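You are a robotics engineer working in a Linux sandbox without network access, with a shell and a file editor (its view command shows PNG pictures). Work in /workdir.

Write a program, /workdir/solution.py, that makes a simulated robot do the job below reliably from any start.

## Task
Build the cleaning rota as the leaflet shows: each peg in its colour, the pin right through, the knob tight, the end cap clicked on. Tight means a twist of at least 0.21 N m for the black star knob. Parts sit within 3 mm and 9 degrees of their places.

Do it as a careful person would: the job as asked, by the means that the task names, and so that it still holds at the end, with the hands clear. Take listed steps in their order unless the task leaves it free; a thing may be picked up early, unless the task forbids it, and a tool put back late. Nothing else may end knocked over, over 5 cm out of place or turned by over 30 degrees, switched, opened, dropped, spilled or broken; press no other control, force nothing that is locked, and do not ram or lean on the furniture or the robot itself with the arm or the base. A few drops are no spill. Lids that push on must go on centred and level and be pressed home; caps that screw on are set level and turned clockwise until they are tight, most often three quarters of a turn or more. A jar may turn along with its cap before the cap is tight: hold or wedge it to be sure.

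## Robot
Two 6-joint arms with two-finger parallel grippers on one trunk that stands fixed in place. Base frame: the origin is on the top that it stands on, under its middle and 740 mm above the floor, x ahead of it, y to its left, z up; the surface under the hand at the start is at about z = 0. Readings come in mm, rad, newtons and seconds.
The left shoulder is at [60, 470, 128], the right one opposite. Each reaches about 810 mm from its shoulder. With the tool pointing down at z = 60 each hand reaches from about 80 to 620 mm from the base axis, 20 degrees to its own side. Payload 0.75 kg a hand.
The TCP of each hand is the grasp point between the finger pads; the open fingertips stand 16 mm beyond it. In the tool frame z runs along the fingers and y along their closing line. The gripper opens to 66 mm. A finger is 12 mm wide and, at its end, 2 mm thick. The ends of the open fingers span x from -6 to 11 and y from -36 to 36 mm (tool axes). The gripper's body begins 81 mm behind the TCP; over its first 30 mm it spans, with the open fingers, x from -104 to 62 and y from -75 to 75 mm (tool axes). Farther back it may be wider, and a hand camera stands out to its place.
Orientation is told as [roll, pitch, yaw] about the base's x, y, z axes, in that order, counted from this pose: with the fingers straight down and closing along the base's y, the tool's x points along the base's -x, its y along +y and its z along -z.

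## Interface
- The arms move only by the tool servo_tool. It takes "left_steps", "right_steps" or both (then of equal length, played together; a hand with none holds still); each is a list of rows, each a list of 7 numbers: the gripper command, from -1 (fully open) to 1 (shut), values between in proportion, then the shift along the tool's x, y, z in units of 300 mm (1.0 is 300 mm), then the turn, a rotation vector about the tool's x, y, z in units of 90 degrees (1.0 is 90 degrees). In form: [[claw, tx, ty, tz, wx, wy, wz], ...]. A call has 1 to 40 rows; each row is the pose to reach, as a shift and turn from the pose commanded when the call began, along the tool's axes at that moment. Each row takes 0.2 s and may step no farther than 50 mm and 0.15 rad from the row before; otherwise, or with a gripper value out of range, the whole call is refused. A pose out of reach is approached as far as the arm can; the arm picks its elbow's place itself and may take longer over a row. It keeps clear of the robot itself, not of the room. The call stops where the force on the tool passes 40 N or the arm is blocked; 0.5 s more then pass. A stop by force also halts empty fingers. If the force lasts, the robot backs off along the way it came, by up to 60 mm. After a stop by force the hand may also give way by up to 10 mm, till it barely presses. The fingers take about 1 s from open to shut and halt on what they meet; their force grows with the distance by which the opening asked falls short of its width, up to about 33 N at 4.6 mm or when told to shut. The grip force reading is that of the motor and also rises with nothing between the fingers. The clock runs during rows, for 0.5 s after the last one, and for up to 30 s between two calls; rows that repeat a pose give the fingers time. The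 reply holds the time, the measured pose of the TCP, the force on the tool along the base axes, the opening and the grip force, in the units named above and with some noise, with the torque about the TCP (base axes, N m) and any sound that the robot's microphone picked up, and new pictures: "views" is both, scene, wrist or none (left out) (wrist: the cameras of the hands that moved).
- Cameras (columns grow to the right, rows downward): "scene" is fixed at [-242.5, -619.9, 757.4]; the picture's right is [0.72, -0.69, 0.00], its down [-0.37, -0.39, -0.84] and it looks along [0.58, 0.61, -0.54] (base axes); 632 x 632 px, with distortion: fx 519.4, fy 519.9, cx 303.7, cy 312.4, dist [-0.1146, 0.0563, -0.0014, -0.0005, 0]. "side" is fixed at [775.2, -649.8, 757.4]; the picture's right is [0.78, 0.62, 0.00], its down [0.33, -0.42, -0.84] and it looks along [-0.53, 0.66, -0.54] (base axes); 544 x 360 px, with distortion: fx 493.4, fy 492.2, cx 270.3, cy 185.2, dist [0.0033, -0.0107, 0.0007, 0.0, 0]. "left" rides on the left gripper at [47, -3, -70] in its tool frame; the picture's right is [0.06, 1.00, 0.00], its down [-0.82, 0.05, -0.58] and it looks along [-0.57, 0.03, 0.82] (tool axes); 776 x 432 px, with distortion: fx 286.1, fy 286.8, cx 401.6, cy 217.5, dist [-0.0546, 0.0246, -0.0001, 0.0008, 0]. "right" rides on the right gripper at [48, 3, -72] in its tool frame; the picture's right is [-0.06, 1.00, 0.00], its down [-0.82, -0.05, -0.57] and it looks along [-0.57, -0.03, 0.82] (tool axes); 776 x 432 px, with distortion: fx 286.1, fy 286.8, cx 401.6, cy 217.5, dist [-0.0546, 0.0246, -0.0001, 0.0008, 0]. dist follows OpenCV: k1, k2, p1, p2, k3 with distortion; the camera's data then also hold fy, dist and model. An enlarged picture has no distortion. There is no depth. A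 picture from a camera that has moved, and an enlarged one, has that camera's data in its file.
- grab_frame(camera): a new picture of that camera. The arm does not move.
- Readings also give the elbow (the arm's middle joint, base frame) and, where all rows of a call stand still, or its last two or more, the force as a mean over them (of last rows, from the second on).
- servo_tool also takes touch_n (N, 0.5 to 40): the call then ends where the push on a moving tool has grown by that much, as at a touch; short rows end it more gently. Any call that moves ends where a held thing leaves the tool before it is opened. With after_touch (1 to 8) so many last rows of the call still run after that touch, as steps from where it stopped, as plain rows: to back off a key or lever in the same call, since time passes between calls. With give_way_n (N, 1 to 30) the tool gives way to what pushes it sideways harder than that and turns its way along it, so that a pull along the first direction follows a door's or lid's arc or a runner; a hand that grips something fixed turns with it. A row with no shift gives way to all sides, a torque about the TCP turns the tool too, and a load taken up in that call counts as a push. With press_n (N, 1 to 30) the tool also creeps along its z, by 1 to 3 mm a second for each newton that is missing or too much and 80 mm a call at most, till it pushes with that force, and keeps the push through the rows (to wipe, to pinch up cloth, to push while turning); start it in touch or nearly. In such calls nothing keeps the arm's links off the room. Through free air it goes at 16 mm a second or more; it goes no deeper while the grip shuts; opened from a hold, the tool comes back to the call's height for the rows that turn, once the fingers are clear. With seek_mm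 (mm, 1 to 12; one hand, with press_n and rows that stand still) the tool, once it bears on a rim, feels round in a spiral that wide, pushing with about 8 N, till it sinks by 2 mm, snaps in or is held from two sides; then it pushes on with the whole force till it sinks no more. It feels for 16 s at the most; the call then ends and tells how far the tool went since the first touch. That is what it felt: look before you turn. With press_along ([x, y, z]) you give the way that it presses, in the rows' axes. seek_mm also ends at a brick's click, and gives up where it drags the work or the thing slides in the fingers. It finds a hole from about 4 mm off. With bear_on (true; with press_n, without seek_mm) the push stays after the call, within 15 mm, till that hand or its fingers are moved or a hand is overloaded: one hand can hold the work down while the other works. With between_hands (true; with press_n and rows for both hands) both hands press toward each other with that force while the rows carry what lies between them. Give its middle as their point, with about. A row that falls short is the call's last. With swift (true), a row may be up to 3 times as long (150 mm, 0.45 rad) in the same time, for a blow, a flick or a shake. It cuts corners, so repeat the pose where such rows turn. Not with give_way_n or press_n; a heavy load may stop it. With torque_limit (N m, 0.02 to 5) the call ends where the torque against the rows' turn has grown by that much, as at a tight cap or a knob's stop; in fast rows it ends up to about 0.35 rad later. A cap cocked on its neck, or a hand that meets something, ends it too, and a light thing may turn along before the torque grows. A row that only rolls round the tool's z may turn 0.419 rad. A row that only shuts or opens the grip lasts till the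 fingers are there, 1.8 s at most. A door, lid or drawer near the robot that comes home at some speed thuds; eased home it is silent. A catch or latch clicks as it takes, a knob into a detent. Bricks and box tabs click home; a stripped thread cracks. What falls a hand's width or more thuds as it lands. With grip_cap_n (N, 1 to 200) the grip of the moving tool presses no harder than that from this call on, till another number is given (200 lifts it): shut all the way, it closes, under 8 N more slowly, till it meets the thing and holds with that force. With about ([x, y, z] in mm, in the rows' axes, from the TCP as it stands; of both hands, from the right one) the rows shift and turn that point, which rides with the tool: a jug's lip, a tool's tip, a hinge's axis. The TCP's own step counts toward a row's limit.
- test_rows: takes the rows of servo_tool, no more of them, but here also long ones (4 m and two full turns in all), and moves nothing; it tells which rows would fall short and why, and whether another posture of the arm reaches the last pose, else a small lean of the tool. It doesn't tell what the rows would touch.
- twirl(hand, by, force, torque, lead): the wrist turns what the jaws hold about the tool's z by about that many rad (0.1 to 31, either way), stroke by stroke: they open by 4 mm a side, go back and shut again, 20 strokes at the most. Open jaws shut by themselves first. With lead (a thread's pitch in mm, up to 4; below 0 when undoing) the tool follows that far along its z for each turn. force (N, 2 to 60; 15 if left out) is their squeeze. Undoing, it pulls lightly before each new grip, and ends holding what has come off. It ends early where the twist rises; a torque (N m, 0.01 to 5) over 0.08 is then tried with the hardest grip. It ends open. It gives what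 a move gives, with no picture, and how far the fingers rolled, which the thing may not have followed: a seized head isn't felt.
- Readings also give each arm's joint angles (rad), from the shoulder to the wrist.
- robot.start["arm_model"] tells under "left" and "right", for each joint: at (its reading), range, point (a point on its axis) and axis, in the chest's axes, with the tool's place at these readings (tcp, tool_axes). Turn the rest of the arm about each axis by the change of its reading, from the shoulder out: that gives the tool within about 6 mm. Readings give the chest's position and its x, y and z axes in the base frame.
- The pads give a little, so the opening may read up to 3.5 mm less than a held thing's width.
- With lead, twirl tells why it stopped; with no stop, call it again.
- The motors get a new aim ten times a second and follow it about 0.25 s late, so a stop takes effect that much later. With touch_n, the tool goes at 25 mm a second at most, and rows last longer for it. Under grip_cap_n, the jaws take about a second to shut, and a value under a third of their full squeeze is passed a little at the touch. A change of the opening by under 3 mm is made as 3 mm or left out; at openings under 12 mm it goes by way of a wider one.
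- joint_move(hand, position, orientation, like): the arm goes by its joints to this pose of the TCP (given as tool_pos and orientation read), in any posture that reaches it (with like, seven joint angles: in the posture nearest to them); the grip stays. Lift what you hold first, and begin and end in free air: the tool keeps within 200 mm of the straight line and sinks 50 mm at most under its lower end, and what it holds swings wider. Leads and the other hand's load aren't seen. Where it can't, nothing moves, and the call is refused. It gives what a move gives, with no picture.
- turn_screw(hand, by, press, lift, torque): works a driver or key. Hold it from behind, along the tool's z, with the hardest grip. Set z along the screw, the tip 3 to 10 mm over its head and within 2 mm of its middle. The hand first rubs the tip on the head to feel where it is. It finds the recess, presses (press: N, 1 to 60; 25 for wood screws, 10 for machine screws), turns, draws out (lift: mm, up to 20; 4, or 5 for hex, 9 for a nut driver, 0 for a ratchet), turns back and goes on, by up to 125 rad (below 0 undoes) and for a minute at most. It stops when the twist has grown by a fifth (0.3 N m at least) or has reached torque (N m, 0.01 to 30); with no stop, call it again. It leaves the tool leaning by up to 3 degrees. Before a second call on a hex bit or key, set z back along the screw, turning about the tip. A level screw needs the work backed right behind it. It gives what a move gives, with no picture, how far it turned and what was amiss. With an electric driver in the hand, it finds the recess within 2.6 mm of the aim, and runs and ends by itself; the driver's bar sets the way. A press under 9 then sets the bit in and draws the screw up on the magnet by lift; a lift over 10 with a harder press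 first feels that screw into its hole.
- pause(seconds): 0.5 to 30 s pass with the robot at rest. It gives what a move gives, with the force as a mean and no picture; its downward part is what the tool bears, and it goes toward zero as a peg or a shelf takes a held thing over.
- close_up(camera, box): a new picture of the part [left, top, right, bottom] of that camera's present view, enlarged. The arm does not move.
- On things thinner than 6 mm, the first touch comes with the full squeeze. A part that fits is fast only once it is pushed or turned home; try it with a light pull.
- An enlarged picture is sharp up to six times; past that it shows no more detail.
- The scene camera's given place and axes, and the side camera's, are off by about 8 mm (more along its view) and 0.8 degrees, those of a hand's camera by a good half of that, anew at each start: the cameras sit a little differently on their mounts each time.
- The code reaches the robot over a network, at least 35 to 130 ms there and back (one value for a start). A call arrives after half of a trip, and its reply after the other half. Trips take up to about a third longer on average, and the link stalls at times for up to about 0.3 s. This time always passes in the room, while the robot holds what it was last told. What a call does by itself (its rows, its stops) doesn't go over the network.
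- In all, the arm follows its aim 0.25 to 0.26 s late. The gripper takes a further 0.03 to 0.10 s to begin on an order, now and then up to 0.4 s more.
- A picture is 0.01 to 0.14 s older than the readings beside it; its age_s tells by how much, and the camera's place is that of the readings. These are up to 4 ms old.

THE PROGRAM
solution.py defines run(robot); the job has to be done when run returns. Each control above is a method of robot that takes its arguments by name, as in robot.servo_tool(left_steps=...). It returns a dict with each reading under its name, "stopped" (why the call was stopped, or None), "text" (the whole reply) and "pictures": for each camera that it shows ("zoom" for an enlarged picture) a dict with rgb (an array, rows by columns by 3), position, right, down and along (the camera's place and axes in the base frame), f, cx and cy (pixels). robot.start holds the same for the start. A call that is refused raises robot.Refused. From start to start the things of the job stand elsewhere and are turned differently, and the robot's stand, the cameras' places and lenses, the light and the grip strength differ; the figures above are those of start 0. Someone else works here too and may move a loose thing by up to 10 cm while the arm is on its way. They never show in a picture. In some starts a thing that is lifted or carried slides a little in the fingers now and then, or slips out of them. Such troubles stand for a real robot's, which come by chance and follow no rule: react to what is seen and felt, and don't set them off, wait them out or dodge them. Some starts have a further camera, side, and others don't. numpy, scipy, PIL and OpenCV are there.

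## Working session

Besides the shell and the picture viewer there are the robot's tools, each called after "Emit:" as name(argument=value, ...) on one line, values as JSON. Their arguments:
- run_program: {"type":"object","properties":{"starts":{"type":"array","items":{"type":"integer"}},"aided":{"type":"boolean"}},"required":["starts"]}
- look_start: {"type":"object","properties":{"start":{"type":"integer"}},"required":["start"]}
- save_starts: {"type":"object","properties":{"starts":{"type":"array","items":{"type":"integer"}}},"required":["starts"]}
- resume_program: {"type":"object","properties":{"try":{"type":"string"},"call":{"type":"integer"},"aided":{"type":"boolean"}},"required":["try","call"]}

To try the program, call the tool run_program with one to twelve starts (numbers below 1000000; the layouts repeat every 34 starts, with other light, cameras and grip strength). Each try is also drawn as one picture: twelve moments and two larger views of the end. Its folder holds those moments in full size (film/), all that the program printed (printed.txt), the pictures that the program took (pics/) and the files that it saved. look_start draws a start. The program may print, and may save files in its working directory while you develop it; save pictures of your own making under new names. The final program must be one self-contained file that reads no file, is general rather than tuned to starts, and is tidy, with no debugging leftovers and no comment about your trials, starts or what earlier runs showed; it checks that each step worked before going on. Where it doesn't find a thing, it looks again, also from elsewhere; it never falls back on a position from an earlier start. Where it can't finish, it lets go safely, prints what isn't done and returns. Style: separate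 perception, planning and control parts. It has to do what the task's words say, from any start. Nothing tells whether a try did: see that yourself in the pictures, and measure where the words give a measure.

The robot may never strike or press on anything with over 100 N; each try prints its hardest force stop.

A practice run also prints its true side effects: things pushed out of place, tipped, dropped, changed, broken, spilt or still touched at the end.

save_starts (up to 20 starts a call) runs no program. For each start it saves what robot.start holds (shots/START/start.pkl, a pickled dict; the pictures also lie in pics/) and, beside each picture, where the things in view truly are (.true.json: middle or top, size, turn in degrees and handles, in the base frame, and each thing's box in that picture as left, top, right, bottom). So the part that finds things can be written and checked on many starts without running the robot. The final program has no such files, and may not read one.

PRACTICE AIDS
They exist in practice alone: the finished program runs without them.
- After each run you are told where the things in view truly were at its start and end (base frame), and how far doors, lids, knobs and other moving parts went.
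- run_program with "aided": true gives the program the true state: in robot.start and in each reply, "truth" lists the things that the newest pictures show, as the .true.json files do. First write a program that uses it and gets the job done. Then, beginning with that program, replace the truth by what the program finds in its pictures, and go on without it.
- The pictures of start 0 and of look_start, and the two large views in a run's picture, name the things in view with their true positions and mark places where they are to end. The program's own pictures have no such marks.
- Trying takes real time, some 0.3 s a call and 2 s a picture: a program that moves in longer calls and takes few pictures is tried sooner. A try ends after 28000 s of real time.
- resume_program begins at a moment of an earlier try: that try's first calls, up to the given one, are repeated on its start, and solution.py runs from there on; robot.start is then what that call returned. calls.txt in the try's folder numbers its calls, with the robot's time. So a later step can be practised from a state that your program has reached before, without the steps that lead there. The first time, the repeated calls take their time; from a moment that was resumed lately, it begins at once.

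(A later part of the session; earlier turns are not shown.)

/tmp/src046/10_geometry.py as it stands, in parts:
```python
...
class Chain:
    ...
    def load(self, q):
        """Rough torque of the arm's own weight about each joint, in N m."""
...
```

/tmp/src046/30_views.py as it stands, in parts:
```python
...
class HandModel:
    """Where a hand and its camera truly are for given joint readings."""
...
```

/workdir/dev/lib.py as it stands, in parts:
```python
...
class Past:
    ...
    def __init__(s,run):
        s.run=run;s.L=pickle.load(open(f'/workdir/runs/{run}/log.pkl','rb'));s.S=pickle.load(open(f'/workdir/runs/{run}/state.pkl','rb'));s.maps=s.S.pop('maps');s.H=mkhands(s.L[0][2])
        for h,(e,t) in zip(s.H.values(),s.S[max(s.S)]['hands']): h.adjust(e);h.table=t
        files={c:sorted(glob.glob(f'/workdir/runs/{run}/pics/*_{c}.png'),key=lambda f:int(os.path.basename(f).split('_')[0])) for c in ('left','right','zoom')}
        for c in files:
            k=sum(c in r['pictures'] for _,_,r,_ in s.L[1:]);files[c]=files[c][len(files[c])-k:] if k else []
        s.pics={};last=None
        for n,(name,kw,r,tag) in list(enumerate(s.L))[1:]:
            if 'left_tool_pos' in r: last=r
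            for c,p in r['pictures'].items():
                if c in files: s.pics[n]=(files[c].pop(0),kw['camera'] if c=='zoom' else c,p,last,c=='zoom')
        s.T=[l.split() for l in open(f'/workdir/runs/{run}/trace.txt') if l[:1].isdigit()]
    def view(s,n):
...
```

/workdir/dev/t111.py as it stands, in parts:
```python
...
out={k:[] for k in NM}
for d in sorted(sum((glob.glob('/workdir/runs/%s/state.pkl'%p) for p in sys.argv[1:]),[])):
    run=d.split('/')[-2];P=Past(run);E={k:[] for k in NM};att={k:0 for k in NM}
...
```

View /workdir/runs/046_start72/film.png

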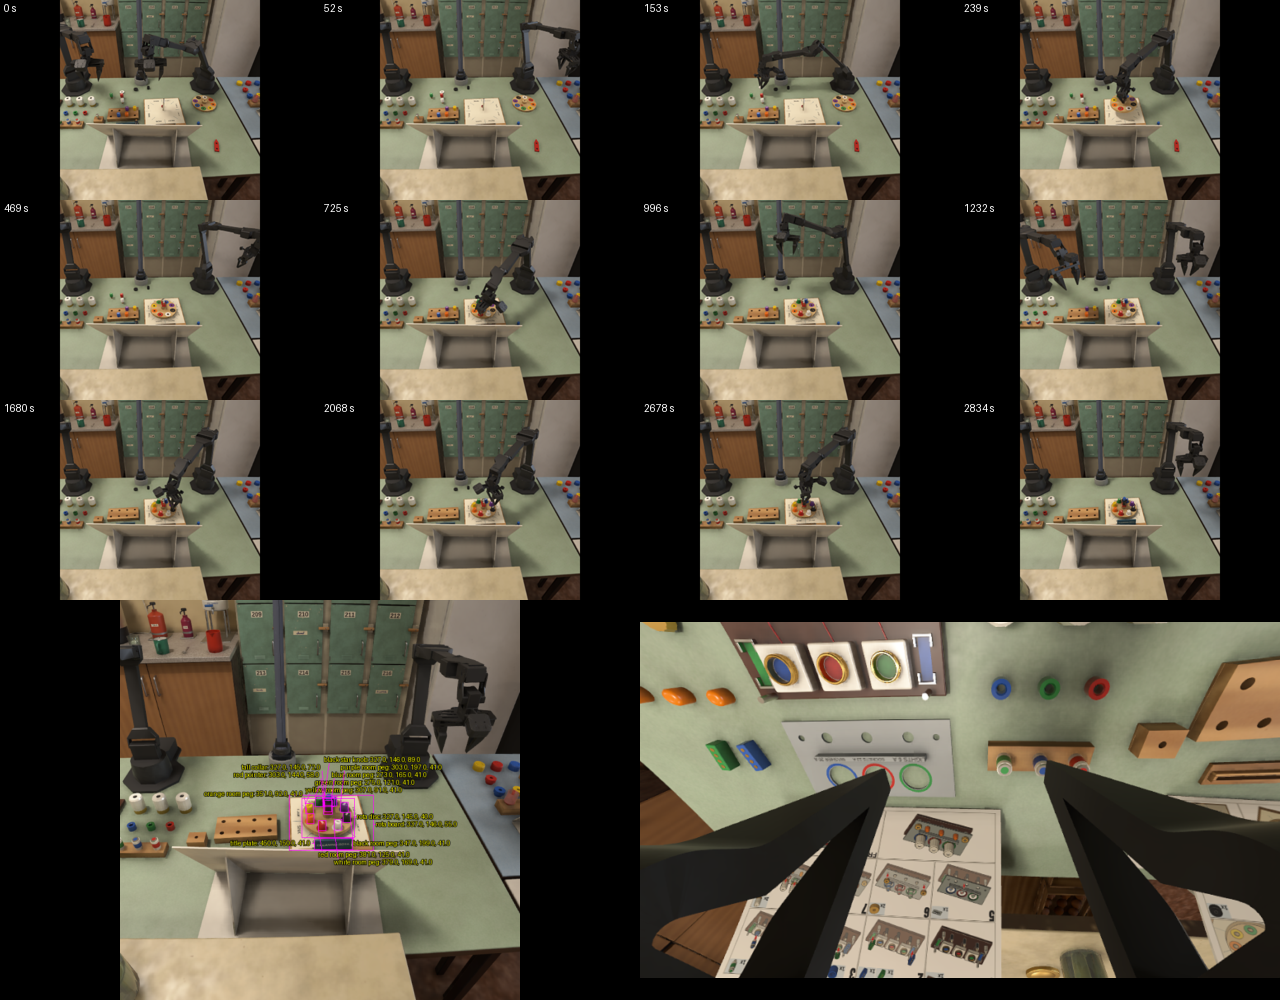

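```bash
cd /workdir/dev; cat > t140.py <<'E'
from lib import *
for d in sorted(sum((glob.glob('/workdir/runs/%s/state.pkl'%p) for p in sys.argv[1:]),[])):
    S=pickle.load(open(d,'rb'));S.pop('maps');e=S[max(S)]['hands'][0][0];x=e*HandModel.SPREAD
    T=[l.split() for l in open(d.replace('state.pkl','trace.txt'))]
    print(d.split('/')[-2][1:].replace('start',''),'balk',sum(t[1:2]==['BALK'] for t in T),'off',np.degrees(x[:6]).round(1),'mount',x[12:15].round(1),np.degrees(x[15:18]).round(2),'base',x[18:21].round(1),np.degrees(x[21:23]).round(2))
E
python3 t140.py '04[016]*' '039*'; python3 t111.py '046*'; sed -n 1,75p ../runs/046_start72/trace.txt | cut -c1-170
```

```text
39_21 balk 0 off [-0.3 -0.3  0.1 -0.3 -0.   1.4] mount [-0.5 -6.3  0.9] [-0.27 -0.25 -0.14] base [-0.1  0.3 -0. ] [0.07 0.2 ]
39_23 balk 0 off [-0.  -0.1 -0.1  0.6  1.8  1.8] mount [-0.5 -0.2  2.2] [-0.12 -0.06  0.01] base [ 0.1 -0.2 -0.2] [0.01 0.22]
39_24 balk 0 off [ 1.3 -0.2 -0.3 -2.2  3.   1.5] mount [ 1.7 -1.4  3.4] [-0.14 -0.33 -0.22] base [0.6 0.3 0. ] [-0.06  0.41]
39_25 balk 0 off [ 0.2 -0.1 -0.4  0.2  1.5 -0.1] mount [ 0.6  1.7 -4.2] [ 0.21 -0.1  -0.09] base [ 0.4 -1.  -0.4] [-0.01  0.45]
39_26 balk 1 off [ 0.1 -0.   0.   1.  -0.1  2.6] mount [-1.   3.2 -3.8] [-0.25  0.07  0.12] base [-0.1  0.8  0.2] [0.12 0.08]
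39_28 balk 9 off [ 1.2 -0.3 -0.  -3.   0.5 -1. ] mount [-7.4 -5.2 -8. ] [ 0.29 -0.08  0.03] base [0.3 1.3 0. ] [-0.22  0.25]
39_30 balk 0 off [ 1.5  0.3  0.  -4.  -0.5 -0.6] mount [-2.4  0.   1.3] [-0.33 -0.09 -0.05] base [ 0.4  1.8 -0.1] [-0.16 -0.28]
40_10 balk 0 off [ 0.9 -0.2  0.1 -3.1 -0.2  0.9] mount [4.7 1.4 1.4] [0.22 0.33 0.19] base [ 0.   1.8 -0.4] [-0.18  0.05]
40_11 balk 2 off [-0.1  0.1  0.4  0.9 -0.8  1.1] mount [-2.   2.9 -0.6] [0.4  0.23 0.22] base [-0.1 -0.5  0.2] [ 0.03 -0.19]
40_12 balk 0 off [ 0.1  0.1  0.8 -0.1 -1.1  2.7] mount [ 1.4  3.3 -1.4] [ 0.08 -0.29 -0.16] base [-0.2  1.1  0.3] [-0.09 -0.44]
40_18 balk 0 off [ 0.7 -0.  -0.2 -3.3 -1.4  2.1] mount [ 1.5  0.8 -4.3] [ 0.39 -0.22 -0.13] base [ 0.2  0.2 -0.2] [-0.07  0.03]
40_31 balk 7 off [ 0.1 -0.1  0.2 -0.8  0.6  2.2] mount [  0.9  -7.2 -10.2] [0.05 0.2  0.18] base [ 0.2 -0.4 -0. ] [-0.13  0.25]
40_32 balk 1 off [-0.5 -0.2 -0.1  0.6 -1.6  2.7] mount [ 2.1 -5.4 -8. ] [ 0.18 -0.36 -0.22] base [-0.1 -0.1 -0.3] [0.06 0.26]
40_33 balk 0 off [-0.3 -0.1  0.1  1.7  2.1 -0.9] mount [-1.6 -1.9 -1. ] [0.67 0.02 0.01] base [-0.3  0.1 -0.1] [0.21 0.  ]
41_36 balk 5 off [-0.1 -0.  -0.2  0.7  0.9 -2.3] mount [-4.9 -1.3 -2.8] [0.09 0.17 0.14] base [ 0.1 -0.9 -0.4] [0.05 0.29]
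41_45 balk 0 off [-0.1  0.2  0.2  1.  -0.6  1. ] mount [-0.3 -1.5 -0.7] [ 0.39 -0.5  -0.32] base [-0.1 -0.6  0.1] [ 0.05 -0.22]
41_47 balk 0 off [ 0.6  0.1 -0.4 -1.5 -0.6  0.4] mount [-6.4  0.   1.7] [-0.12  0.06  0.14] base [0. 1. 0.] [-0.02  0.13]
41_50 balk 2 off [0.3 0.1 0.1 0.2 2.6 0.5] mount [ 1.8 -0.1  3. ] [ 0.07 -0.27 -0.2 ] base [ 0.3 -0.8 -0. ] [ 0.02 -0.07]
41_53 balk 0 off [ 0.2  0.1 -0.2 -2.9 -1.3  0.6] mount [-1.6 -2.   1.9] [ 0.25 -0.13 -0.05] base [ 0.2 -0.5  0. ] [-0.1   0.06]
41_60 balk 5 off [ 0.1 -0.1  0.   1.  -0.   2.3] mount [-4.7  4.4  4.4] [-0.09 -0.27 -0.07] base [-0.1  0.2 -0.1] [0.05 0.22]
41_65 balk 0 off [ 0.2 -0.3  0.1 -0.9  0.6  2.7] mount [-0.7 -1.7  4.3] [ 0.21 -0.01  0.07] base [ 0.3 -1.   0.1] [-0.04  0.28]
46_104 balk 0 off [-0.1 -0.1 -0.3  0.7  1.  -1.8] mount [-0.2 -0.6  0.5] [-0.48  0.02 -0.02] base [ 0.1 -0.5 -0.3] [0.23 0.15]
46_113 balk 0 off [-0.1  0.1  0.2  1.  -0.7  0.9] mount [ 0.9 -3.   0.3] [ 0.1  -0.31 -0.21] base [-0.1 -0.3  0.3] [ 0.04 -0.23]
46_133 balk 0 off [ 0.2 -0.1  0.2 -0.9  0.6  2.4] mount [-3.7 -0.3  3.7] [-0.35 -0.43 -0.2 ] base [ 0.3 -0.8  0.2] [-0.02  0.14]
46_72 balk 24 off [-0.7 -0.2 -0.4  3.8  1.1  2.9] mount [-0.2 -2.7  0.8] [0.29 0.03 0.1 ] base [ 0.2 -1.8 -0.2] [0.26 0.46]
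46_75 balk 0 off [0.5 0.  0.2 0.1 0.3 2.4] mount [0.2 3.6 8. ] [-0.21 -0.01  0.05] base [ 0.2  0.1 -0.4] [-0.02 -0.15]
46_86 balk 0 off [ 0.7  0.  -0.  -3.3 -1.6  2.1] mount [ 2.4 -3.2 -3.5] [0.06 0.02 0.03] base [0.2 0.5 0.1] [-0.12 -0.02]
46_95 balk 0 off [-0.9 -0.2  0.3  3.2 -0.7 -2.6] mount [ 0.4 -0.9  0.9] [-0.26  0.06 -0.02] base [-0.3 -0.8 -0.2] [0.18 0.04]
knob 7 [-0.37  0.04 -0.08 15.74  0.57] [ 0.5   0.23  0.52 15.18  0.49] attempts [1, 1, 1, 1, 1, 1, 1]
collar 7 [0.22 0.29 0.86 6.87 1.27] [ 0.97  0.36  1.99 11.28  2.73] attempts [1, 1, 1, 12, 1, 1, 1]
spacer 7 [-0.19  0.09 -0.07  4.85  2.  ] [0.28 0.34 0.34 8.26 2.  ] attempts [1, 1, 1, 1, 1, 1, 1]
46_104 1 [-0.33 -0.15  0.44 37.87  1.  ]
46_113 1 [-0.9   0.15 -0.5  -0.37  0.  ]
46_133 1 [ 0.09 -0.34  0.11 29.05  1.  ]
46_72 1 [-1.2   0.25 -0.97 -0.06  1.  ]
46_75 1 [ 0.35  0.36  0.17 28.    0.  ]
46_86 1 [-0.42 -0.13  0.6  16.89  1.  ]
46_95 1 [-0.18  0.17 -0.41 -1.17  0.  ]
50 SURVEY 24
50 found spa 0.70 dis 0.85 poi 0.85 pin 0.65 red 0.81 ora 0.83 yel 1.02 gre 0.77 blu 1.05 pur 1.08 bla 0.64 whi 0.70 col 0.66 kno 0.74 cap 0.88 pla 0.88
50 SPACER left 15.0 0.6  t112 cpu20
54   track spacer  #1 s0.81 v0.73 [0.0 1.0 0.1 0 0 0]
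59   shut 30.3 [-0.8 1.9 -0.5] [-0.2 0 0.6]
61   held #2 s0.73 v0.58 [0.8 -0.2 -0.4 -0.1 -1.0 0] or #3 s0.73 v0.57 [1.0 -0.3 -0.6 -0.1 -1.9 0]
64   held #4 s0.58 v0.57 [-0.2 0 0.1 0.1 -0.5 0.1] or #5 s0.66 v0.55 [-0.3 0.1 0.1 0 -3.3 0]
64   track board  #6 s0.78 v0.60 [-0.4 0.1 0.2 0 0 0]
65   down 104 -0.56 -0.00 0.22 1.3
66   down 101 0.76 0.10 -0.19 4.6
67   down 98 0.08 0.10 -0.59 4.0
69   held #7 s0.69 v0.56 [-0.4 0.1 0.4 -0.1 -2.4 0] or #8 s0.69 v0.51 [-0.3 0 0.4 0 -5.3 0]
69   track board  #9 s0.78 v0.59 [0.3 0 0.1 0 0 0]
70   down 95.5 0.54 0.10 0.10 -2.6
71   down 93.8 -0.01 0.68 -0.38 3.9
72   down 92.9 0.33 0.03 -0.08 4.3
73   down 91 0.29 -0.09 0.40 3.4
74   down 89 0.39 -0.20 0.36 3.4
75   down 86.5 0.32 -0.20 1.49 4.2
76   down 79.9 0.05 -0.17 -0.98 4.3
77   down 73.3 -0.48 0.19 -0.07 3.2
78   down 66.7 -0.50 0.07 -0.14 4.0
79   down 60.1 -0.24 0.67 -0.24 3.1
80   down 53.5 0.45 0.03 -0.33 3.1
81   down 47.0 -0.36 0.36 0.06 4.6
82   down 40.4 -0.41 0.31 -0.22 4.5
83   down 33.8 0.37 -0.01 0.46 4.2
84   down 27.2 0.40 -0.02 0.97 3.9
85   down 20.6 0.53 0.11 -0.14 4.0
86   down 14.0 0.54 -0.06 -0.93 3.8
89   track spacer  #10 s0.37 v0.45 [-0.3 0.3 -0.1 0 -0.2 0]
89 DISC left 0.0 0.2  t188 cpu21
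92   track disc  #11 s0.87 v0.67 [0.0 0 0.4 0 0 0.1]
97   shut 27.4 [-0.4 0.5 -0.1] [0 0.8 0.3]
99   held #12 s0.86 v0.50 [-0.1 -0.3 0.2 0 -0.2 0] or #13 s0.86 v0.50 [-0.1 -0.3 0.2 0 -0.2 0]
102   held #14 s0.85 v0.50 [0 0 0.1 0 0 0] or #15 s0.85 v0.50 [0 0 0.1 0 0 0]
102   track board  #16 s0.00 v0.00 [0.0 0 0 0 0 0]
103   down 96 0.44 -0.05 0.94 2.3
104   down 93 0.01 -0.09 0.24 3.5
105   down 90 -0.70 -0.19 1.17 0.8
106   held #17 s0.86 v0.50 [0.0 0 0 0 0 0] or #18 s0.86 v0.50 [0.0 0 0 0 0 0]
106   track board  #19 s0.00 v0.00 [0.0 0 0 0 0 0]
107   down 87.5 0.79 0.74 -0.52 2.8
108   down 85.8 0.73 0.10 -0.23 2.9
109   down 84.9 0.66 -0.00 -0.56 3.4
110   down 84.3 0.62 0.07 0.15 4.0
113   held #20 s0.86 v0.50 [0.0 0 0 0 0 0] or #21 s0.86 v0.50 [0.0 0 0 0 0 0]
113   track board  #22 s0.00 v0.00 [0.0 0 0 0 0 0]
114   down 96 0.16 -0.83 0.92 2.9
115   down 93 0.28 0.26 1.19 2.2
116   down 90 0.03 0.43 -0.05 2.0
117   held #23 s0.86 v0.50 [0.0 0 0 0 0 0] or #24 s0.86 v0.50 [0.0 0 0 0 0 0]
117   track board  #25 s0.00 v0.00 [0.0 0 0 0 0 0]
118   down 87.5 -0.15 0.73 -0.83 2.7
119   down 85.8 0.71 -0.09 0.45 2.5
120   down 84.9 0.04 0.50 0.89 3.2
121   down 83 0.21 0.32 0.70 2.8
122   down 81 -0.66 -0.26 -0.57 3.1
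123   down 78.5 0.59 -0.56 0.85 2.0
124   down 72.0 0.44 -0.19 -0.20 3.4
125   down 65.6 -0.28 0.39 0.01 3.3
126   down 59.1 -0.57 0.26 -0.82 3.4
127   down 52.7 0.55 0.95 -0.18 3.1
128   down 46.2 -0.31 0.33 -0.40 2.8
129   down 39.8 0.09 -0.82 -0.46 3.8
130   down 33.3 0.26 0.23 0.62 3.4
131   down 26.8 0.07 0.61 0.92 2.5
132   down 20.4 0.62 -0.71 -0.15 3.2
133   down 13.9 0.14 -0.03 -0.79 3.0
134   down 7.5 -0.10 0.53 -0.24 3.4
135   down 1.0 0.00 0.77 0.00 2.5
138   track disc  #26 s0.72 v0.77 [0.7 0.1 0.2 0.2 0 -0.7]
138 POINTER left 0.0 0.4  t251 cpu23
141   track pointer  #27 s0.90 v1.00 [0.1 0 0 0 0 -0.2]
147   shut 20.7 [0.7 -0.2 0] [-0.6 0.7 0]
```

```bash
cd /workdir/dev; awk '$1>=1240 && $1<=1320' ../runs/046_start72/trace.txt | cut -c1-170; grep -n shut ../runs/046_start72/trace.txt | cut -c1-90
```

```text
1241   held #503 s0.54 v0.71 [-0.1 -0.1 0.1 0 -0.3 0] SLID #504 s0.68 v0.78 [0 0 0 0 0 0]
1244   held #505 s0.67 v0.79 [-0.2 -0.1 0 -0.1 -0.1 0] or #506 s0.68 v0.80 [-0.5 -0.3 0.6 -0.1 0.1 0]
1244   track board  #507 s0.77 v0.35 [0.1 -0.1 0.2 0 0.1 -0.1]
1245   down 60 0.28 -0.68 0.63 2.1
1246   down 57 -0.10 0.53 0.17 3.7
1247   down 54 -0.04 -0.21 -0.67 3.8
1249   held #508 s0.72 v0.79 [0.0 0 0 0 0 0] or #509 s0.71 v0.78 [0 0.1 0.1 0 0 0]
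1249   track board  #510 s0.79 v0.33 [0.3 0.1 0 0 0.1 0]
1250   down 51.5 0.26 -0.61 -0.13 4.2
1251   down 49.8 -0.45 -0.16 0.38 3.7
1252   down 47 -0.64 0.31 -0.28 4.4
1253   down 45 -0.37 0.09 -0.61 5.4
1254   down 42.5 -0.39 0.11 -3.02 12.2
1255   more 45.5 14.9
1255 BALK
1258   held #511 s0.55 v0.79 [0.2 0.1 0.1 0 0.1 0] or #512 s0.58 v0.79 [0.3 0.1 -0.2 0 -0.4 0]
1258   track board  #513 s0.77 v0.34 [-0.2 0.2 -0.2 0 0.1 0]
1259   down 60 -0.31 -0.64 -0.16 4.9
1260   down 57 -0.44 -0.10 0.08 4.6
1261   down 54 0.84 -0.16 2.20 3.5
1263   held #514 s0.53 v0.71 [-0.3 0 0.1 0 -1.2 0.1] SLID #515 s0.67 v0.79 [-0.2 0 0.1 0 -1.0 0]
1266   held #516 s0.41 v0.57 [0.1 0 -0.5 -0.1 -1.1 0] SLID #517 s0.69 v0.80 [-5.6 -0.2 3.9 -0.6 -15.0 -0.2]
1269   held #518 s0.61 v0.80 [0 0 0 0 -0.1 0.1] or #519 s0.60 v0.72 [0.1 1.0 -0.1 0.4 2.0 0.1]
1269   track board  #520 s0.75 v0.35 [-0.2 -0.1 -0.2 0 0 0]
1270   down 60 0.02 -0.47 -0.17 4.0
1271   down 57 0.52 0.10 0.76 2.4
1272   down 54 -0.31 0.27 -0.30 3.9
1274   held #521 s0.64 v0.80 [0.0 -0.1 -0.1 0 -0.1 0.1] or #522 s0.45 v0.65 [2.1 0.3 -2.8 0 4.3 0]
1274   track board  #523 s0.77 v0.33 [0.4 0.1 0.3 0 0 0]
1275   down 51.5 -0.24 -0.38 0.07 3.9
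1276   down 49.8 -0.56 -0.09 -1.35 3.6
1277   down 47 0.06 0.48 0.36 3.9
1278   down 45 0.11 0.35 -0.39 4.3
1279   down 42.5 0.23 0.37 -1.01 10.0
1280   down 36.1 -0.02 0.59 -7.27 17.4
1281   more 43.2 20.2
1281 BALK
1284   held #524 s0.60 v0.80 [0.1 0.1 -0.1 0.1 -0.3 0.1] or #525 s0.57 v0.71 [0.1 0.2 -0.2 0 -1.9 0]
1284   track board  #526 s0.76 v0.35 [-0.3 -0.2 -0.1 0 0 0]
1285   down 60 -0.40 0.12 -0.54 4.6
1286   down 57 0.57 -0.53 1.83 4.0
1287   down 54 0.95 -1.19 0.93 0.1
1289   held #527 s0.63 v0.80 [0.0 0 -0.2 0.1 0.1 0.1] or #528 s0.59 v0.69 [0.3 0.9 -0.2 0.4 1.1 0.1]
1289   track board  #529 s0.78 v0.33 [0.1 0.2 0.1 0 0 0]
1290   down 51.5 0.62 -0.06 0.34 3.2
1291   down 49.8 0.45 -0.03 0.30 3.4
1292   down 47 0.41 0.15 -0.13 4.7
1293   down 45 0.36 0.31 0.29 3.8
1294   down 42.5 0.32 0.12 -0.52 7.0
1295   down 36.1 0.08 0.34 -6.83 15.9
1296   more 42.8 19.7
1296 BALK
1299   held #530 s0.61 v0.80 [0.1 0.1 -0.3 0 -0.3 0] or #531 s0.60 v0.71 [0.1 0.1 -0.4 0 -4.8 0]
1299   track board  #532 s0.76 v0.34 [0.0 0 -0.2 0 0 0]
1300   down 60 0.01 0.06 1.56 3.0
1301   down 57 -0.43 0.02 -1.57 3.2
1302   down 54 0.17 0.01 -0.43 5.6
1304   held #533 s0.59 v0.80 [0.0 0 -0.2 0 0.1 0] or #534 s0.67 v0.79 [1.0 0.3 -1.2 0.1 -1.0 0.1]
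1304   track board  #535 s0.77 v0.34 [-0.1 -0.1 0.2 0 0 0]
1305   down 51.5 0.01 -0.61 0.43 3.5
1306   down 49.8 0.02 -0.51 0.09 3.4
1307   down 47 0.11 -0.17 -0.64 4.7
1308   down 45 -0.14 -0.16 -0.51 3.9
1309   down 42.5 0.09 -0.29 -0.38 7.3
1310   down 36.1 -0.06 -0.14 -6.75 17.8
1311   more 42.7 21.9
1311 BALK
1314   held #536 s0.58 v0.66 [-0.3 0.4 0.1 0.3 1.1 0.1] or #537 s0.60 v0.71 [0.6 0 -0.8 0 -2.7 0]
1314   track board  #538 s0.76 v0.34 [0.3 0.3 -0.2 0 0 0]
1315   down 60 -0.26 -0.50 0.83 3.0
1316   down 57 -0.07 -0.46 0.55 4.0
1317   down 54 0.40 0.39 -0.81 2.8
1319   held #539 s0.59 v0.66 [-0.1 0.1 0.2 0 0.4 0] or #540 s0.66 v0.67 [-0.8 -0.1 3.1 -0.1 -1.3 0]
1319   track board  #541 s0.77 v0.33 [-0.2 -0.1 0.2 0 0 0]
1320   down 51.5 0.29 0.73 -0.74 4.0
5:59   shut 30.3 [-0.8 1.9 -0.5] [-0.2 0 0.6]
34:97   shut 27.4 [-0.4 0.5 -0.1] [0 0.8 0.3]
75:147   shut 20.7 [0.7 -0.2 0] [-0.6 0.7 0]
102:183   shut 14.4 [0.3 1.2 -1.0] [0.6 0.9 1.0]
183:319   shut 19.2 [1.7 0.2 -2.4] [0.7 -0.7 2.7]
218:360   shut 19.6 [0.6 -0.2 -0.6] [0.5 -0.8 0.3]
224:381   shut 19.6 [0.1 -0.6 0.3] [-0.6 0.1 -0.5]
259:421   shut 19.2 [1.3 0.9 -3.5] [0.3 -0.7 3.4]
294:462   shut 19.6 [-0.6 0.7 -0.7] [-0.2 0.7 0.5]
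300:483   shut 19.6 [-0.7 1.0 0.3] [1.1 -0.4 -0.5]
335:523   shut 19.2 [-0.3 0.3 0.3] [0.4 0.3 0]
386:733   shut 19.6 [1.5 0.4 1.0] [1.9 -0.3 4.1]
422:771   shut 19.6 [1.0 -0.2 -0.4] [1.0 -0.7 0.5]
457:811   shut 19.2 [-1.0 0.9 0.9] [0.4 -1.2 4.2]
492:851   shut 19.2 [0.1 -0.1 0.8] [0.4 -0.1 -0.7]
498:876   shut 19.2 [-0.4 1.2 -3.2] [0.2 -1.0 2.5]
739:1144   shut 19.2 [-0.1 -0.6 0.6] [0.5 0.9 -0.1]
745:1167   shut 19.2 [-0.9 1.0 -0.9] [0.2 -0.7 -0.1]
751:1188   shut 19.6 [-0.1 0.7 -0.2] [0.4 -0.7 -0.1]
799:1237   shut 17.0 [-0.2 -0.5 0.2] [0.0 -0.8 -0.1]
993:1496   shut 17.0 [-0.1 -1.2 -0.1] [-0.7 -0.7 0]
1018:1526   shut 28.9 [0.2 0.4 -0.2] [0.1 0.8 -0.2]
1062:1648   shut 14.8 [-0.1 0.7 -0.8] [0.1 0.2 0.6]
1096:1698   shut 4.8 [3.0 -1.1 -2.5] [1.2 -0.8 4.2]
```

```bash
cd /workdir/dev; cat fits.py; grep -n "COLLAR\|BLACK PEG" ../runs/046_start72/trace.txt; awk '$1>=1222 && $1<=1241' ../runs/046_start72/trace.txt | tail -8| cut -c1-170; python3 fits.py 046_start72 502-523
```

```text
import sys;from common import *
ims=[]
for a in sys.argv[1:]:
    if 'start' in a: F={f[0]:f for f in pickle.load(open(f'/workdir/runs/{a}/fits.pkl','rb'))};continue
    r=list(map(int,a.split('-')));ims+=[cv2.imdecode(F[k][1],1) for k in range(r[0],r[-1]+1) if k in F]
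sheet(ims,min(6,len(ims)),'/tmp/a.png')
333:515 BLACK PEG right -105.0 4.0 relay t778 cpu61
339:537 BLACK PEG left 53.0 2.6 relay t829 cpu65
354:600 BLACK PEG left -70.0 1.7 relay t1018 cpu97
490:843 BLACK PEG right 53.0 3.0 relay t1263 cpu141
496:867 BLACK PEG left 0.0 0.4  t1500 cpu142
737:1136 BLACK PEG right 137.0 5.5 relay t1826 cpu177
743:1159 BLACK PEG left 53.0 2.9 relay t1936 cpu181
749:1180 BLACK PEG left 0.0 0.3  t2022 cpu182
797:1229 COLLAR left 15.0 0.5  t2090 cpu186
991:1488 COLLAR left 0.0 0.4  t2452 cpu204
1229   track purple peg  #497 s0.56 v1.46 [0.1 0.2 0 0.4 -0.1 -0.2]
1229   track black peg  #498 s0.54 v1.71 [-0.1 0 -1.2 -0.2 0.4 -0.8]
1229   track white peg  #499 s0.45 v1.59 [0.1 0 0.1 0.1 -0.1 0]
1229 COLLAR left 15.0 0.5  t2090 cpu186
1232   track collar  #500 s0.60 v1.00 [0.0 0 0 0 0 0]
1237   shut 17.0 [-0.2 -0.5 0.2] [0.0 -0.8 -0.1]
1239   held #501 s0.48 v0.56 [-0.5 -0.2 0.9 -0.1 2.0 0] SLID #502 s0.74 v0.79 [-3.4 -0.2 2.5 0 -10.9 0]
1241   held #503 s0.54 v0.71 [-0.1 -0.1 0.1 0 -0.3 0] SLID #504 s0.68 v0.78 [0 0 0 0 0 0]
```

View /tmp/a.png

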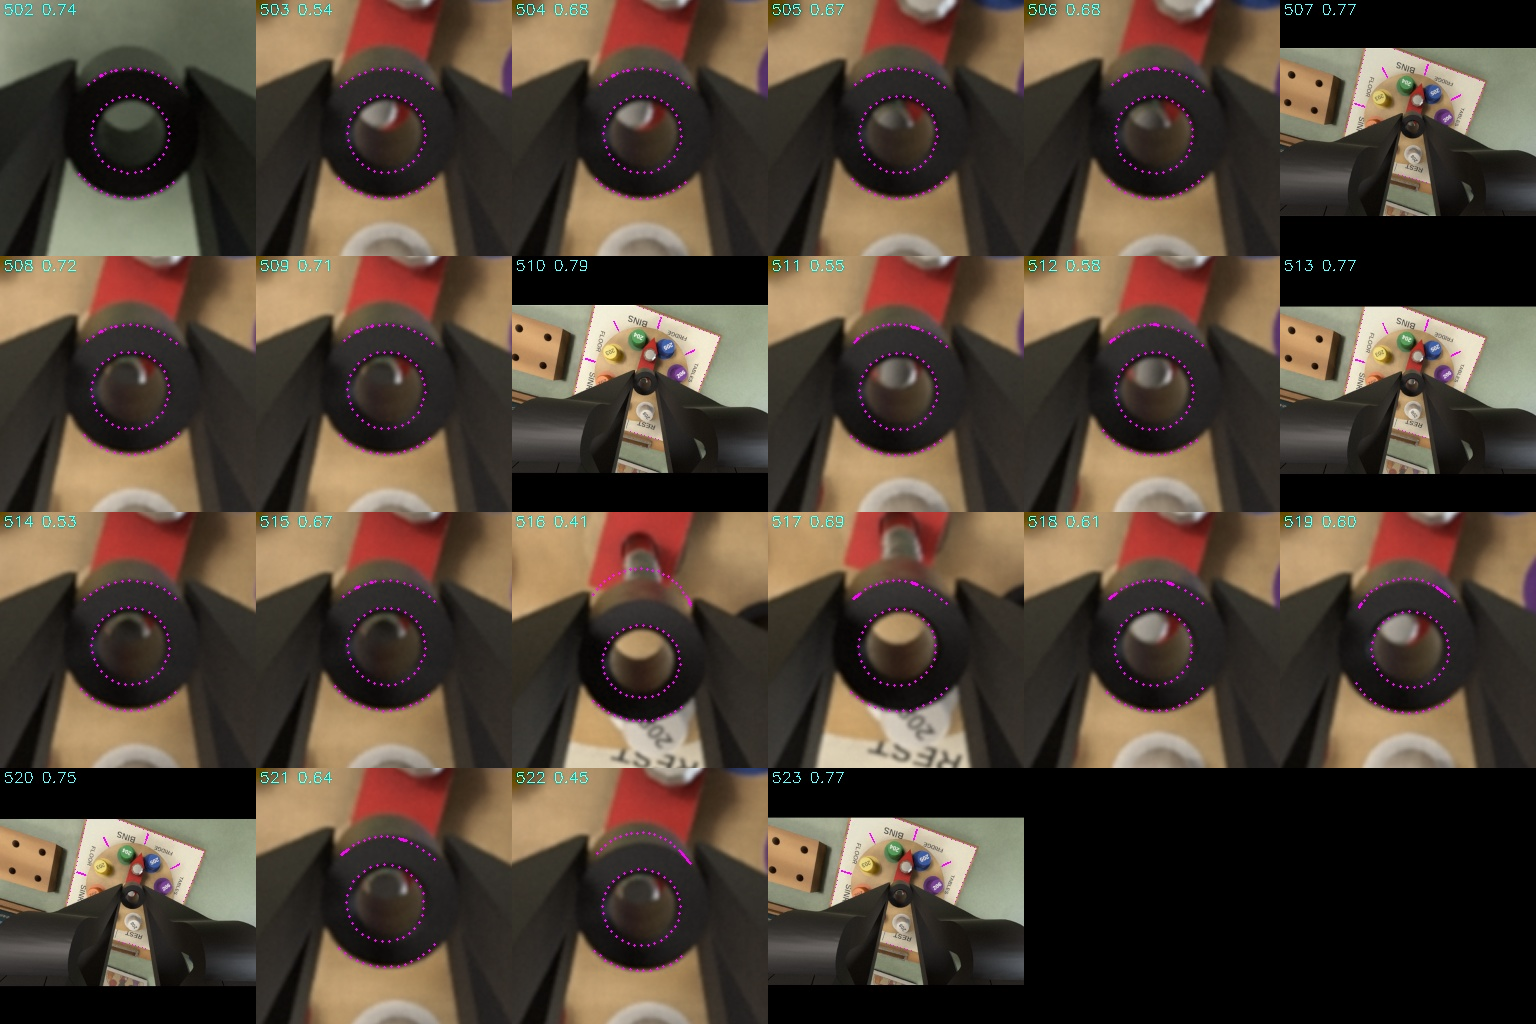

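```bash
cd /workdir; cat src/20_parts* src/40_fit*; cat dev/t112.py
```

```text
# ======================================================================================
# The kit: shapes in their built attitude, with the origin at the foot of the axis
# ======================================================================================

class Solid:
    """A convex piece of a shape. Only painted pieces are looked for in pictures."""

    def __init__(self, corners, paint=None):
        self.hull, self.paint = ConvexHull(corners), paint
        self.corners = self.hull.points[self.hull.vertices]
        self.planes = np.unique(self.hull.equations.round(5), axis=0).T.astype(np.float32)

    def beyond(self, points):
        return points @ self.planes[:3] + self.planes[3]

    def hides(self, eye, points, margin):
        """Whether the piece, grown by the margin, lies between the eye and each point."""
        here, there = self.beyond(points) - margin, self.beyond(eye) - margin
        crossing = here / (here - there + 1e-9)
        return (np.where(here >= there, crossing, 0).max(1, initial=0)
                < np.where(here < there, crossing, 1).min(1, initial=1))

    def skin(self, spacing):
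        """Points all over the surface."""
        points = []
        for face in self.hull.points[self.hull.simplices]:
            a, b, c = np.roll(face, 1 - length(face - np.roll(face, -1, 0)).argmin(), 0)
            side = np.linspace(b, c, int(2 * length(c - b) / spacing) + 2)
            points.append(np.linspace(side, a, int(2 * length(side - a).max() / spacing) + 2).reshape(-1, 3))
        points = np.vstack([self.corners] + points)
        return points[np.unique(points // spacing, axis=0, return_index=True)[1]]


class Shape:
    """Convex pieces, and marks on them: anticlockwise loops, each with the paint inside it."""

    def __init__(self, solids, marks=(), spacing=3.0):
        self.solids, self.marks, self.spacing = solids, list(marks), spacing
        self.corners = np.vstack([solid.corners for solid in solids])
        self.middle = (self.corners.min(0) + self.corners.max(0)) / 2
        self.radius = length(self.corners - self.middle).max()
        self.height = self.corners[:, 2].max()

    def skin(self):
        return np.vstack([solid.skin(self.spacing) for solid in self.solids])

    def rims(self, place, project, spacing):
        """Points, directions and paints along the marks and round the painted pieces as seen."""
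        loops = [(apply(place, loop), paint) for loop, paint in self.marks]
        for solid in self.solids:
            if solid.paint:
                corners = apply(place, solid.corners)
                rim = cv2.convexHull(project(corners).astype(np.float32), None, True, False)
                loops.append((corners[rim[:, 0]], solid.paint))
        found = []
        for loop, paint in loops:
            sides = np.diff(loop, axis=0, append=loop[:1])
            run = np.r_[0, np.cumsum(length(sides))]
            count = int(min(max(run[-1] / spacing, 8), 120))
            share, side = np.modf(np.interp((np.arange(count) + 0.5) / count * run[-1], run, range(len(run))))
            side = side.astype(int)
            found.append((loop[side] + share[:, None] * sides[side], sides[side], [PAINTS.index(paint)] * count))
        return map(np.concatenate, zip(*found))

    def resting(self, tilt):
        """The pose in which the shape rests on level ground, tilted by so many degrees."""
        rotation = rot(0, np.radians(tilt))
        return pose(-(rotation @ self.middle) * [1, 1, 0] - (self.corners @ rotation[2]).min() * UP, rotation)

    def hides(self, place, eye, points, margin):
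        """Whether the shape, at this place, lies between the eye and each point."""
        middle = apply(place, self.middle) - eye
        hidden = middle @ middle - (unit(points - eye) @ middle) ** 2 < (self.radius + 2) ** 2
        if hidden.any():
            eye, points = ((spot - place[:3, 3]) @ place[:3, :3] for spot in (eye, points[hidden]))
            hidden[hidden] = np.any([solid.hides(eye, points, margin) for solid in self.solids], 0)
        return hidden


class Thing:
    def __init__(self, shape, place=np.eye(4)):
        self.shape, self.place = shape, place

    @property
    def middle(self):
        return apply(self.place, self.shape.middle)


def clearance(things, points, limit=60.0):
    """How far each point stays from the nearest of the things, up to a limit; negative inside."""
    flat = points.reshape(-1, 3)
    gaps, low, high = np.full(len(flat), limit), flat.min(0, initial=1e9), flat.max(0, initial=-1e9)
    for thing in things:
        corners = apply(thing.place, thing.shape.corners)
        first, last = corners.min(0) - limit, corners.max(0) + limit
        if (first < high).all() and (last > low).all():
            near = np.flatnonzero(flat[:, 2] < last[2])
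            for axis in (1, 0):
                near = near[abs(flat[near, axis] - (first + last)[axis] / 2) < (last - first)[axis] / 2]
            local = apply(inverse(thing.place), flat[near]).astype(np.float32)
            gaps[near] = np.min([gaps[near]] + [solid.beyond(local).max(1) for solid in thing.shape.solids], 0)
    return gaps.reshape(points.shape[:-1])


def circle(radius, z, at=(0, 0)):
    angles = np.linspace(0, 2 * np.pi, 8 * int(2.5 + radius / 8), endpoint=False)
    return rot(2, angles) @ [radius, 0, 0] + [at[0], at[1], z]


def oblong(x0, x1, y0, y1, z):
    return np.array([[x0, y0, z], [x1, y0, z], [x1, y1, z], [x0, y1, z]], float)


def lathed(profile, paint=None, at=(0, 0)):
    return Solid(np.vstack([circle(radius, z, at) for radius, z in profile]), paint)


def prism(foot, height, paint=None):
    return Solid(np.vstack([foot, foot + height * UP]), paint)


COLOURS = ["red", "orange", "yellow", "green", "blue", "purple", "black", "white"]
BOARD_TOP, DISC_TOP, POST_TOP, RACK_TOP, BLOCK_TOP = 18.0, 12.0, 110.0, 22.0, 30.0
LOCK = np.array([0.0, -33.0, 0.0])
SLOT = np.array([0.0, 123.0, BOARD_TOP])
SLOT_DEPTH = 10.0
RINGS = rot(2, np.radians(67.5 - 45 * np.arange(8))) @ [58.0, 0.0, 0.0]
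RACK_HOLES = np.array([(x, y, 6.0) for x in (-69, -23, 23, 69) for y in (-24, 24)])
ARROW = np.array([[11, 13, 0], [-11, 13, 0], [-11, -40, 0], [0, -62, 0], [11, -40, 0]], float)

BOARD = Shape(
    [prism(oblong(-115, 115, -115, 135, 0), BOARD_TOP), lathed([(4, 18), (4, 108), (3, POST_TOP)]),
     lathed([(8.5, 18), (8.5, 25)], "red", LOCK), prism(oblong(-55, 55, -7.2, 7.2, 0) + SLOT, SLOT_DEPTH)],
    [(oblong(-110, 110, -110, 110, BOARD_TOP), "cream")]
    + [(oblong(75, 106, -0.6, 0.6, BOARD_TOP) @ turn, "ink") for turn in rot(2, np.arange(8) * np.pi / 4)])
DISC = Shape(
    [lathed([(78, 0), (78, DISC_TOP)], "wood"), lathed([(15, DISC_TOP), (15, 28)])],
    [(circle(16, DISC_TOP, at), paint) for at, paint in zip(RINGS, COLOURS)]
    + [(circle(8, DISC_TOP, LOCK), "red"), (circle(4.8, 28), "ink")])
SPACER = Shape([lathed([(16, 0), (16, 8)])], [(circle(16, 8), "white"), (circle(16, 0), None), (circle(5.65, 8), None)])
POINTER = Shape([prism(ARROW, 8, "red")], [(circle(4.9, 8), None), (circle(4.9, 8, LOCK), None)])
PIN = Shape([lathed([(3.2, 0), (4, 1), (4, 43)], "steel"), lathed([(7.85, 57), (5.9, 59)], "steel"),
             lathed([(7.85, 43), (7.85, 57)], "steel")], [(circle(5.9, 59), None)])
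COLLAR = Shape([lathed([(9.5, 0), (9.5, 20)], "black")], [(circle(5.65, 20), None)])
KNOB = Shape([lathed([(9, 0), (9, 5.5)]), lathed([(14.6, 5.5), (14.6, 15)], "black")], [(circle(4.2, 15), "ink")])
CAP = Shape([lathed([(8, 0), (8, 11.4), (5.6, 15.3)], "blue")], [(circle(4.2, 0)[::-1], "ink")])
PLATE = Shape([Solid(np.vstack([oblong(-50 + cut, 50 - cut, -3 + cut, 3 - cut, z)
                                for cut, z in ((0.7, 0), (0, 0.7), (0, 44.3), (0.7, 45))]), "teal")],
              [(np.array([[x, -2.3, z], [x, 2.3, z]]), None) for x in (-49.7, 49.7) for z in (0.3, 44.7)])
PEGS = {paint: Shape([lathed([(4.5, 0), (5.5, 1), (5.5, 16)], "wood"),
                      lathed([(10.5, 16), (10.5, 37), (9, 39)], paint)], [(circle(9, 39), None)])
        for paint in COLOURS}
PEG_HOLE = Shape([lathed([(6.5, 4), (6.5, 16)])], [(circle(6.5, 16), None)])
RACK = Shape([prism(oblong(-90, 90, -45, 45, 0), RACK_TOP, "wood")])
STAND = Shape([prism(oblong(-58, 58, -18, 18, 0), 8, "wood"), prism(oblong(-58, 58, -7.5, 7.5, 8), 10)])
STAND_WITH_PLATE = Shape(STAND.solids + [prism(oblong(-50, 50, -3, 3, 8), 45, "teal")])
BLOCK = Shape([prism(oblong(-25, 25, -20, 20, 0), BLOCK_TOP, "wood")], [(circle(4.6, BLOCK_TOP), "ink")])
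BLOCK_HOLE = Shape([Solid(BLOCK.corners)], BLOCK.marks)

# Sections of a finger, in tool axes: z, lowest and highest x, inner and outer y past half the opening.
FINGER = np.array([[16, -3, 7, 0.5, 2.5], [0, -8, 11.5, 0.5, 8], [-25, -18, 17.5, 2.5, 19],
                   [-36, -23, 20, 3.5, 25], [-45, -28, 28, 4, 29], [-58, -28, 28, 5, 29],
                   [-74, -21, 20, 5, 29]])

PAD = np.array([2.0, 0.0, 11.0])            # between the pads, where small things are held
FINGER_TIP = np.array([2.0, 0.0, 16.0])     # between the middles of the fingers' ends
FINGER_END = np.array([0.0, 0.0, 16.0])     # on the axis of the last joint, level with the fingers' ends


def finger_pieces(opening):
    sections = np.array([[[(x, side * (y + opening / 2), z) for x in (x0, x1) for y in (y0, y1)]
                          for z, x0, x1, y0, y1 in FINGER] for side in (-1, 1)])
    return np.concatenate([sections[:, 1:], sections[:, :-1]], 2).reshape(-1, 8, 3)

# ======================================================================================
# Perception: fitting a shape's edges to views
# ======================================================================================

class Outline:
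    """Points along those edges of a shape that a view can show, with their outward normals."""

    def __init__(self, shape, place, view, screens=(), lenient=False):
        spacing = 3 * length(apply(place, shape.middle) - view.eye) / view.focal[0]
        points, tangents, paints = shape.rims(place, view.project, spacing)
        seen = read_at(view.free, view.project(points)) & (view.depth(points) > 30)
        seen[seen] = ~shape.hides(place, view.eye, points[seen], -0.2)
        for thing in screens:
            seen[seen] = ~thing.shape.hides(thing.place, view.eye, points[seen], 1.0)
        self.view, self.points, self.paints, self.share = view, points[seen], paints[seen], seen.mean()
        along = unit(view.project(self.points + 0.1 * unit(tangents[seen])) - view.project(self.points))
        self.normals = along[:, ::-1] * [-1, 1]
        if lenient:
            plain = (np.minimum(*self.sides(view.project(self.points))) < 0.5) | (UNPAINTED[self.paints] > 0)
            self.points, self.paints, self.normals = self.points[plain], self.paints[plain], self.normals[plain]

    def sides(self, pixels):
        """How like each edge's paint the picture is just inside and just outside of it."""
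        return [LIKENESS[self.paints, read_at(self.view.labels, pixels + step * self.normals)] for step in (-2.0, 2.5)]

    def support(self, points):
        """From 0 to 1: how well the picture shows the right edge at each of the moved points."""
        pixels, (nx, ny) = self.view.project(points), self.normals.T
        edge = (read_at(self.view.edges, pixels) * np.c_[nx * nx - ny * ny, 2 * nx * ny]).sum(-1).clip(0) / 127
        return (0.25 + 0.75 * edge) * (0.25 + 0.75 * self.painted(pixels))

    def painted(self, pixels):
        return np.maximum(np.subtract(*self.sides(pixels)), UNPAINTED[self.paints])

    def offsets(self, reach):
        """How far out along its normal each edge shows in the picture, and how surely."""
        steps = np.arange(-reach - 0.5, reach + 0.6, 0.5)
        pixels = self.view.project(self.points) + steps[:, None, None] * self.normals
        across = self.normals[:, ::-1] * [-1, 1]
        profile = np.mean([cv2.remap(self.view.rgb, (pixels + k * across).astype(np.float32), None,
                                     cv2.INTER_CUBIC) for k in (-1, 0, 1)], 0)
        slope = 2 * ndimage.gaussian_filter1d(profile, 1.3, 0, 1, mode="nearest") / (profile.mean((0, 2))[:, None] + 30)
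        strength = length(slope) * (slope.sum(-1) * SHADE[self.paints] >= 0)
        low, peak, high = strength[:-2], strength[1:-1], strength[2:]
        merit = ((peak > low) & (peak >= high)) * peak ** 2 / (peak ** 2 + 0.06 ** 2) \
            * (0.3 + 0.7 * self.painted(pixels[1:-1]))
        best = (merit * np.exp(-(steps[1:-1, None] / reach) ** 2)).argmax(0), np.arange(len(self.points))
        fine = 0.25 * (high - low)[best] / np.maximum((2 * peak - low - high)[best], 1e-6)
        return steps[1:-1][best[0]] + fine.clip(-0.5, 0.5), merit[best]


class Fit:
    """Moves a shape from a guessed place to where it best matches some views. The spread tells
    how far it may shift along, and turn about, the axes of a frame, by default one at its middle.
    A lenient fit leaves out the edges that lie before something of the same colour."""

    def __init__(self, shape, place, views, spread, frame=None, screens=(), lenient=False):
        self.shape, self.guess, self.screens, self.lenient = shape, place, screens, lenient
        self.spread, middle = np.r_[spread[:3], np.radians(spread[3:])], apply(place, shape.middle)
        self.frame, self.twist = pose(middle) if frame is None else frame, np.zeros(6)
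        merits = [view.shows(middle, shape.radius) / length(view.eye - middle) for view in views]
        self.views = [views[k] for k in np.argsort(merits)[-7:]]

    def placed(self, twist):
        twist = twist * self.spread
        move = pose(twist[..., :3], Rotation.from_rotvec(twist[..., 3:]).as_matrix())
        return self.frame @ move @ inverse(self.frame) @ self.guess

    @property
    def place(self):
        return trued(self.placed(self.twist))

    def outlines(self):
        outlines = [Outline(self.shape, self.place, view, self.screens, self.lenient) for view in self.views]
        return [outline for outline in outlines if len(outline.points) > 5]

    def search(self, tries=400):
        chance = np.random.default_rng(0)
        for width in (1.0, 0.4, 0.15):
            twists = self.twist + width * np.vstack([np.zeros(6), chance.normal(size=(tries, 6))])
            moves, total = self.placed(twists) @ inverse(self.place), np.zeros(len(twists))
            for outline in self.outlines():
                total += outline.support(outline.points @ moves[:, :3, :3].transpose(0, 2, 1)
                                         + moves[:, None, :3, 3]).sum(1)
            self.twist = twists[total.argmax()] * (self.spread > 0)
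        return self

    def refine(self, *close_ups):
        self.views = [*self.views, *close_ups]
        for reach in (3.5, 2.5, 2.0):
            moves = self.placed(self.twist + 1e-3 * np.eye(6)) @ inverse(self.place)
            slopes, offsets, merits = [np.zeros((0, 7))], [[]], [[]]
            for outline in self.outlines():
                pixels = outline.view.project(outline.points)
                shifts = [outline.view.project(apply(move, outline.points)) - pixels for move in moves]
                # The last unknown is by how much blur and glare swell all the edges.
                slopes.append(np.c_[1e3 * (shifts * outline.normals).sum(-1).T, np.full(len(pixels), 0.2)])
                offset, merit = outline.offsets(reach)
                offsets.append(offset)
                merits.append(merit)
            slopes, offsets, merits = map(np.concatenate, (slopes, offsets, merits))
            change = np.zeros(7)
            for scale in (reach / 2, reach / 3, 0.6, 0.6):
                weighted = slopes.T * 3 * merits / (1 + ((offsets - slopes @ change) / scale) ** 2) ** 1.5
                change = np.linalg.solve(weighted @ slopes + np.eye(7), weighted @ offsets - np.r_[self.twist, 0])
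            self.twist = self.twist + change[:6]
        outlines = self.outlines()
        self.seen = sum(outline.share for outline in outlines)
        self.score = sum(o.share * o.support(o.points).mean() for o in outlines) / (self.seen + 0.02)
        return self

from lib import *
ims=[]
for a in sys.argv[1:]:
    run,*ns=a.split(':');P=Past(run)
    for n in map(int,ns):
        v=P.view(n);S=P.S[n+1] if P.S[n+1]['load'] else P.S[n]
        part=[p for p in make_parts() if p.name==(S['load'][0] if S['load'] else 'knob')][0]
        pl=v.tool@S['load'][1] if S['load'] else P.S[n+1]['parts']['knob']['place']
        f=Fit(part.shape,pl,[v],[0]*6);ims.append(drawfit(f,v,420,1.35))
sheet(ims,3,'/tmp/a.png')
```

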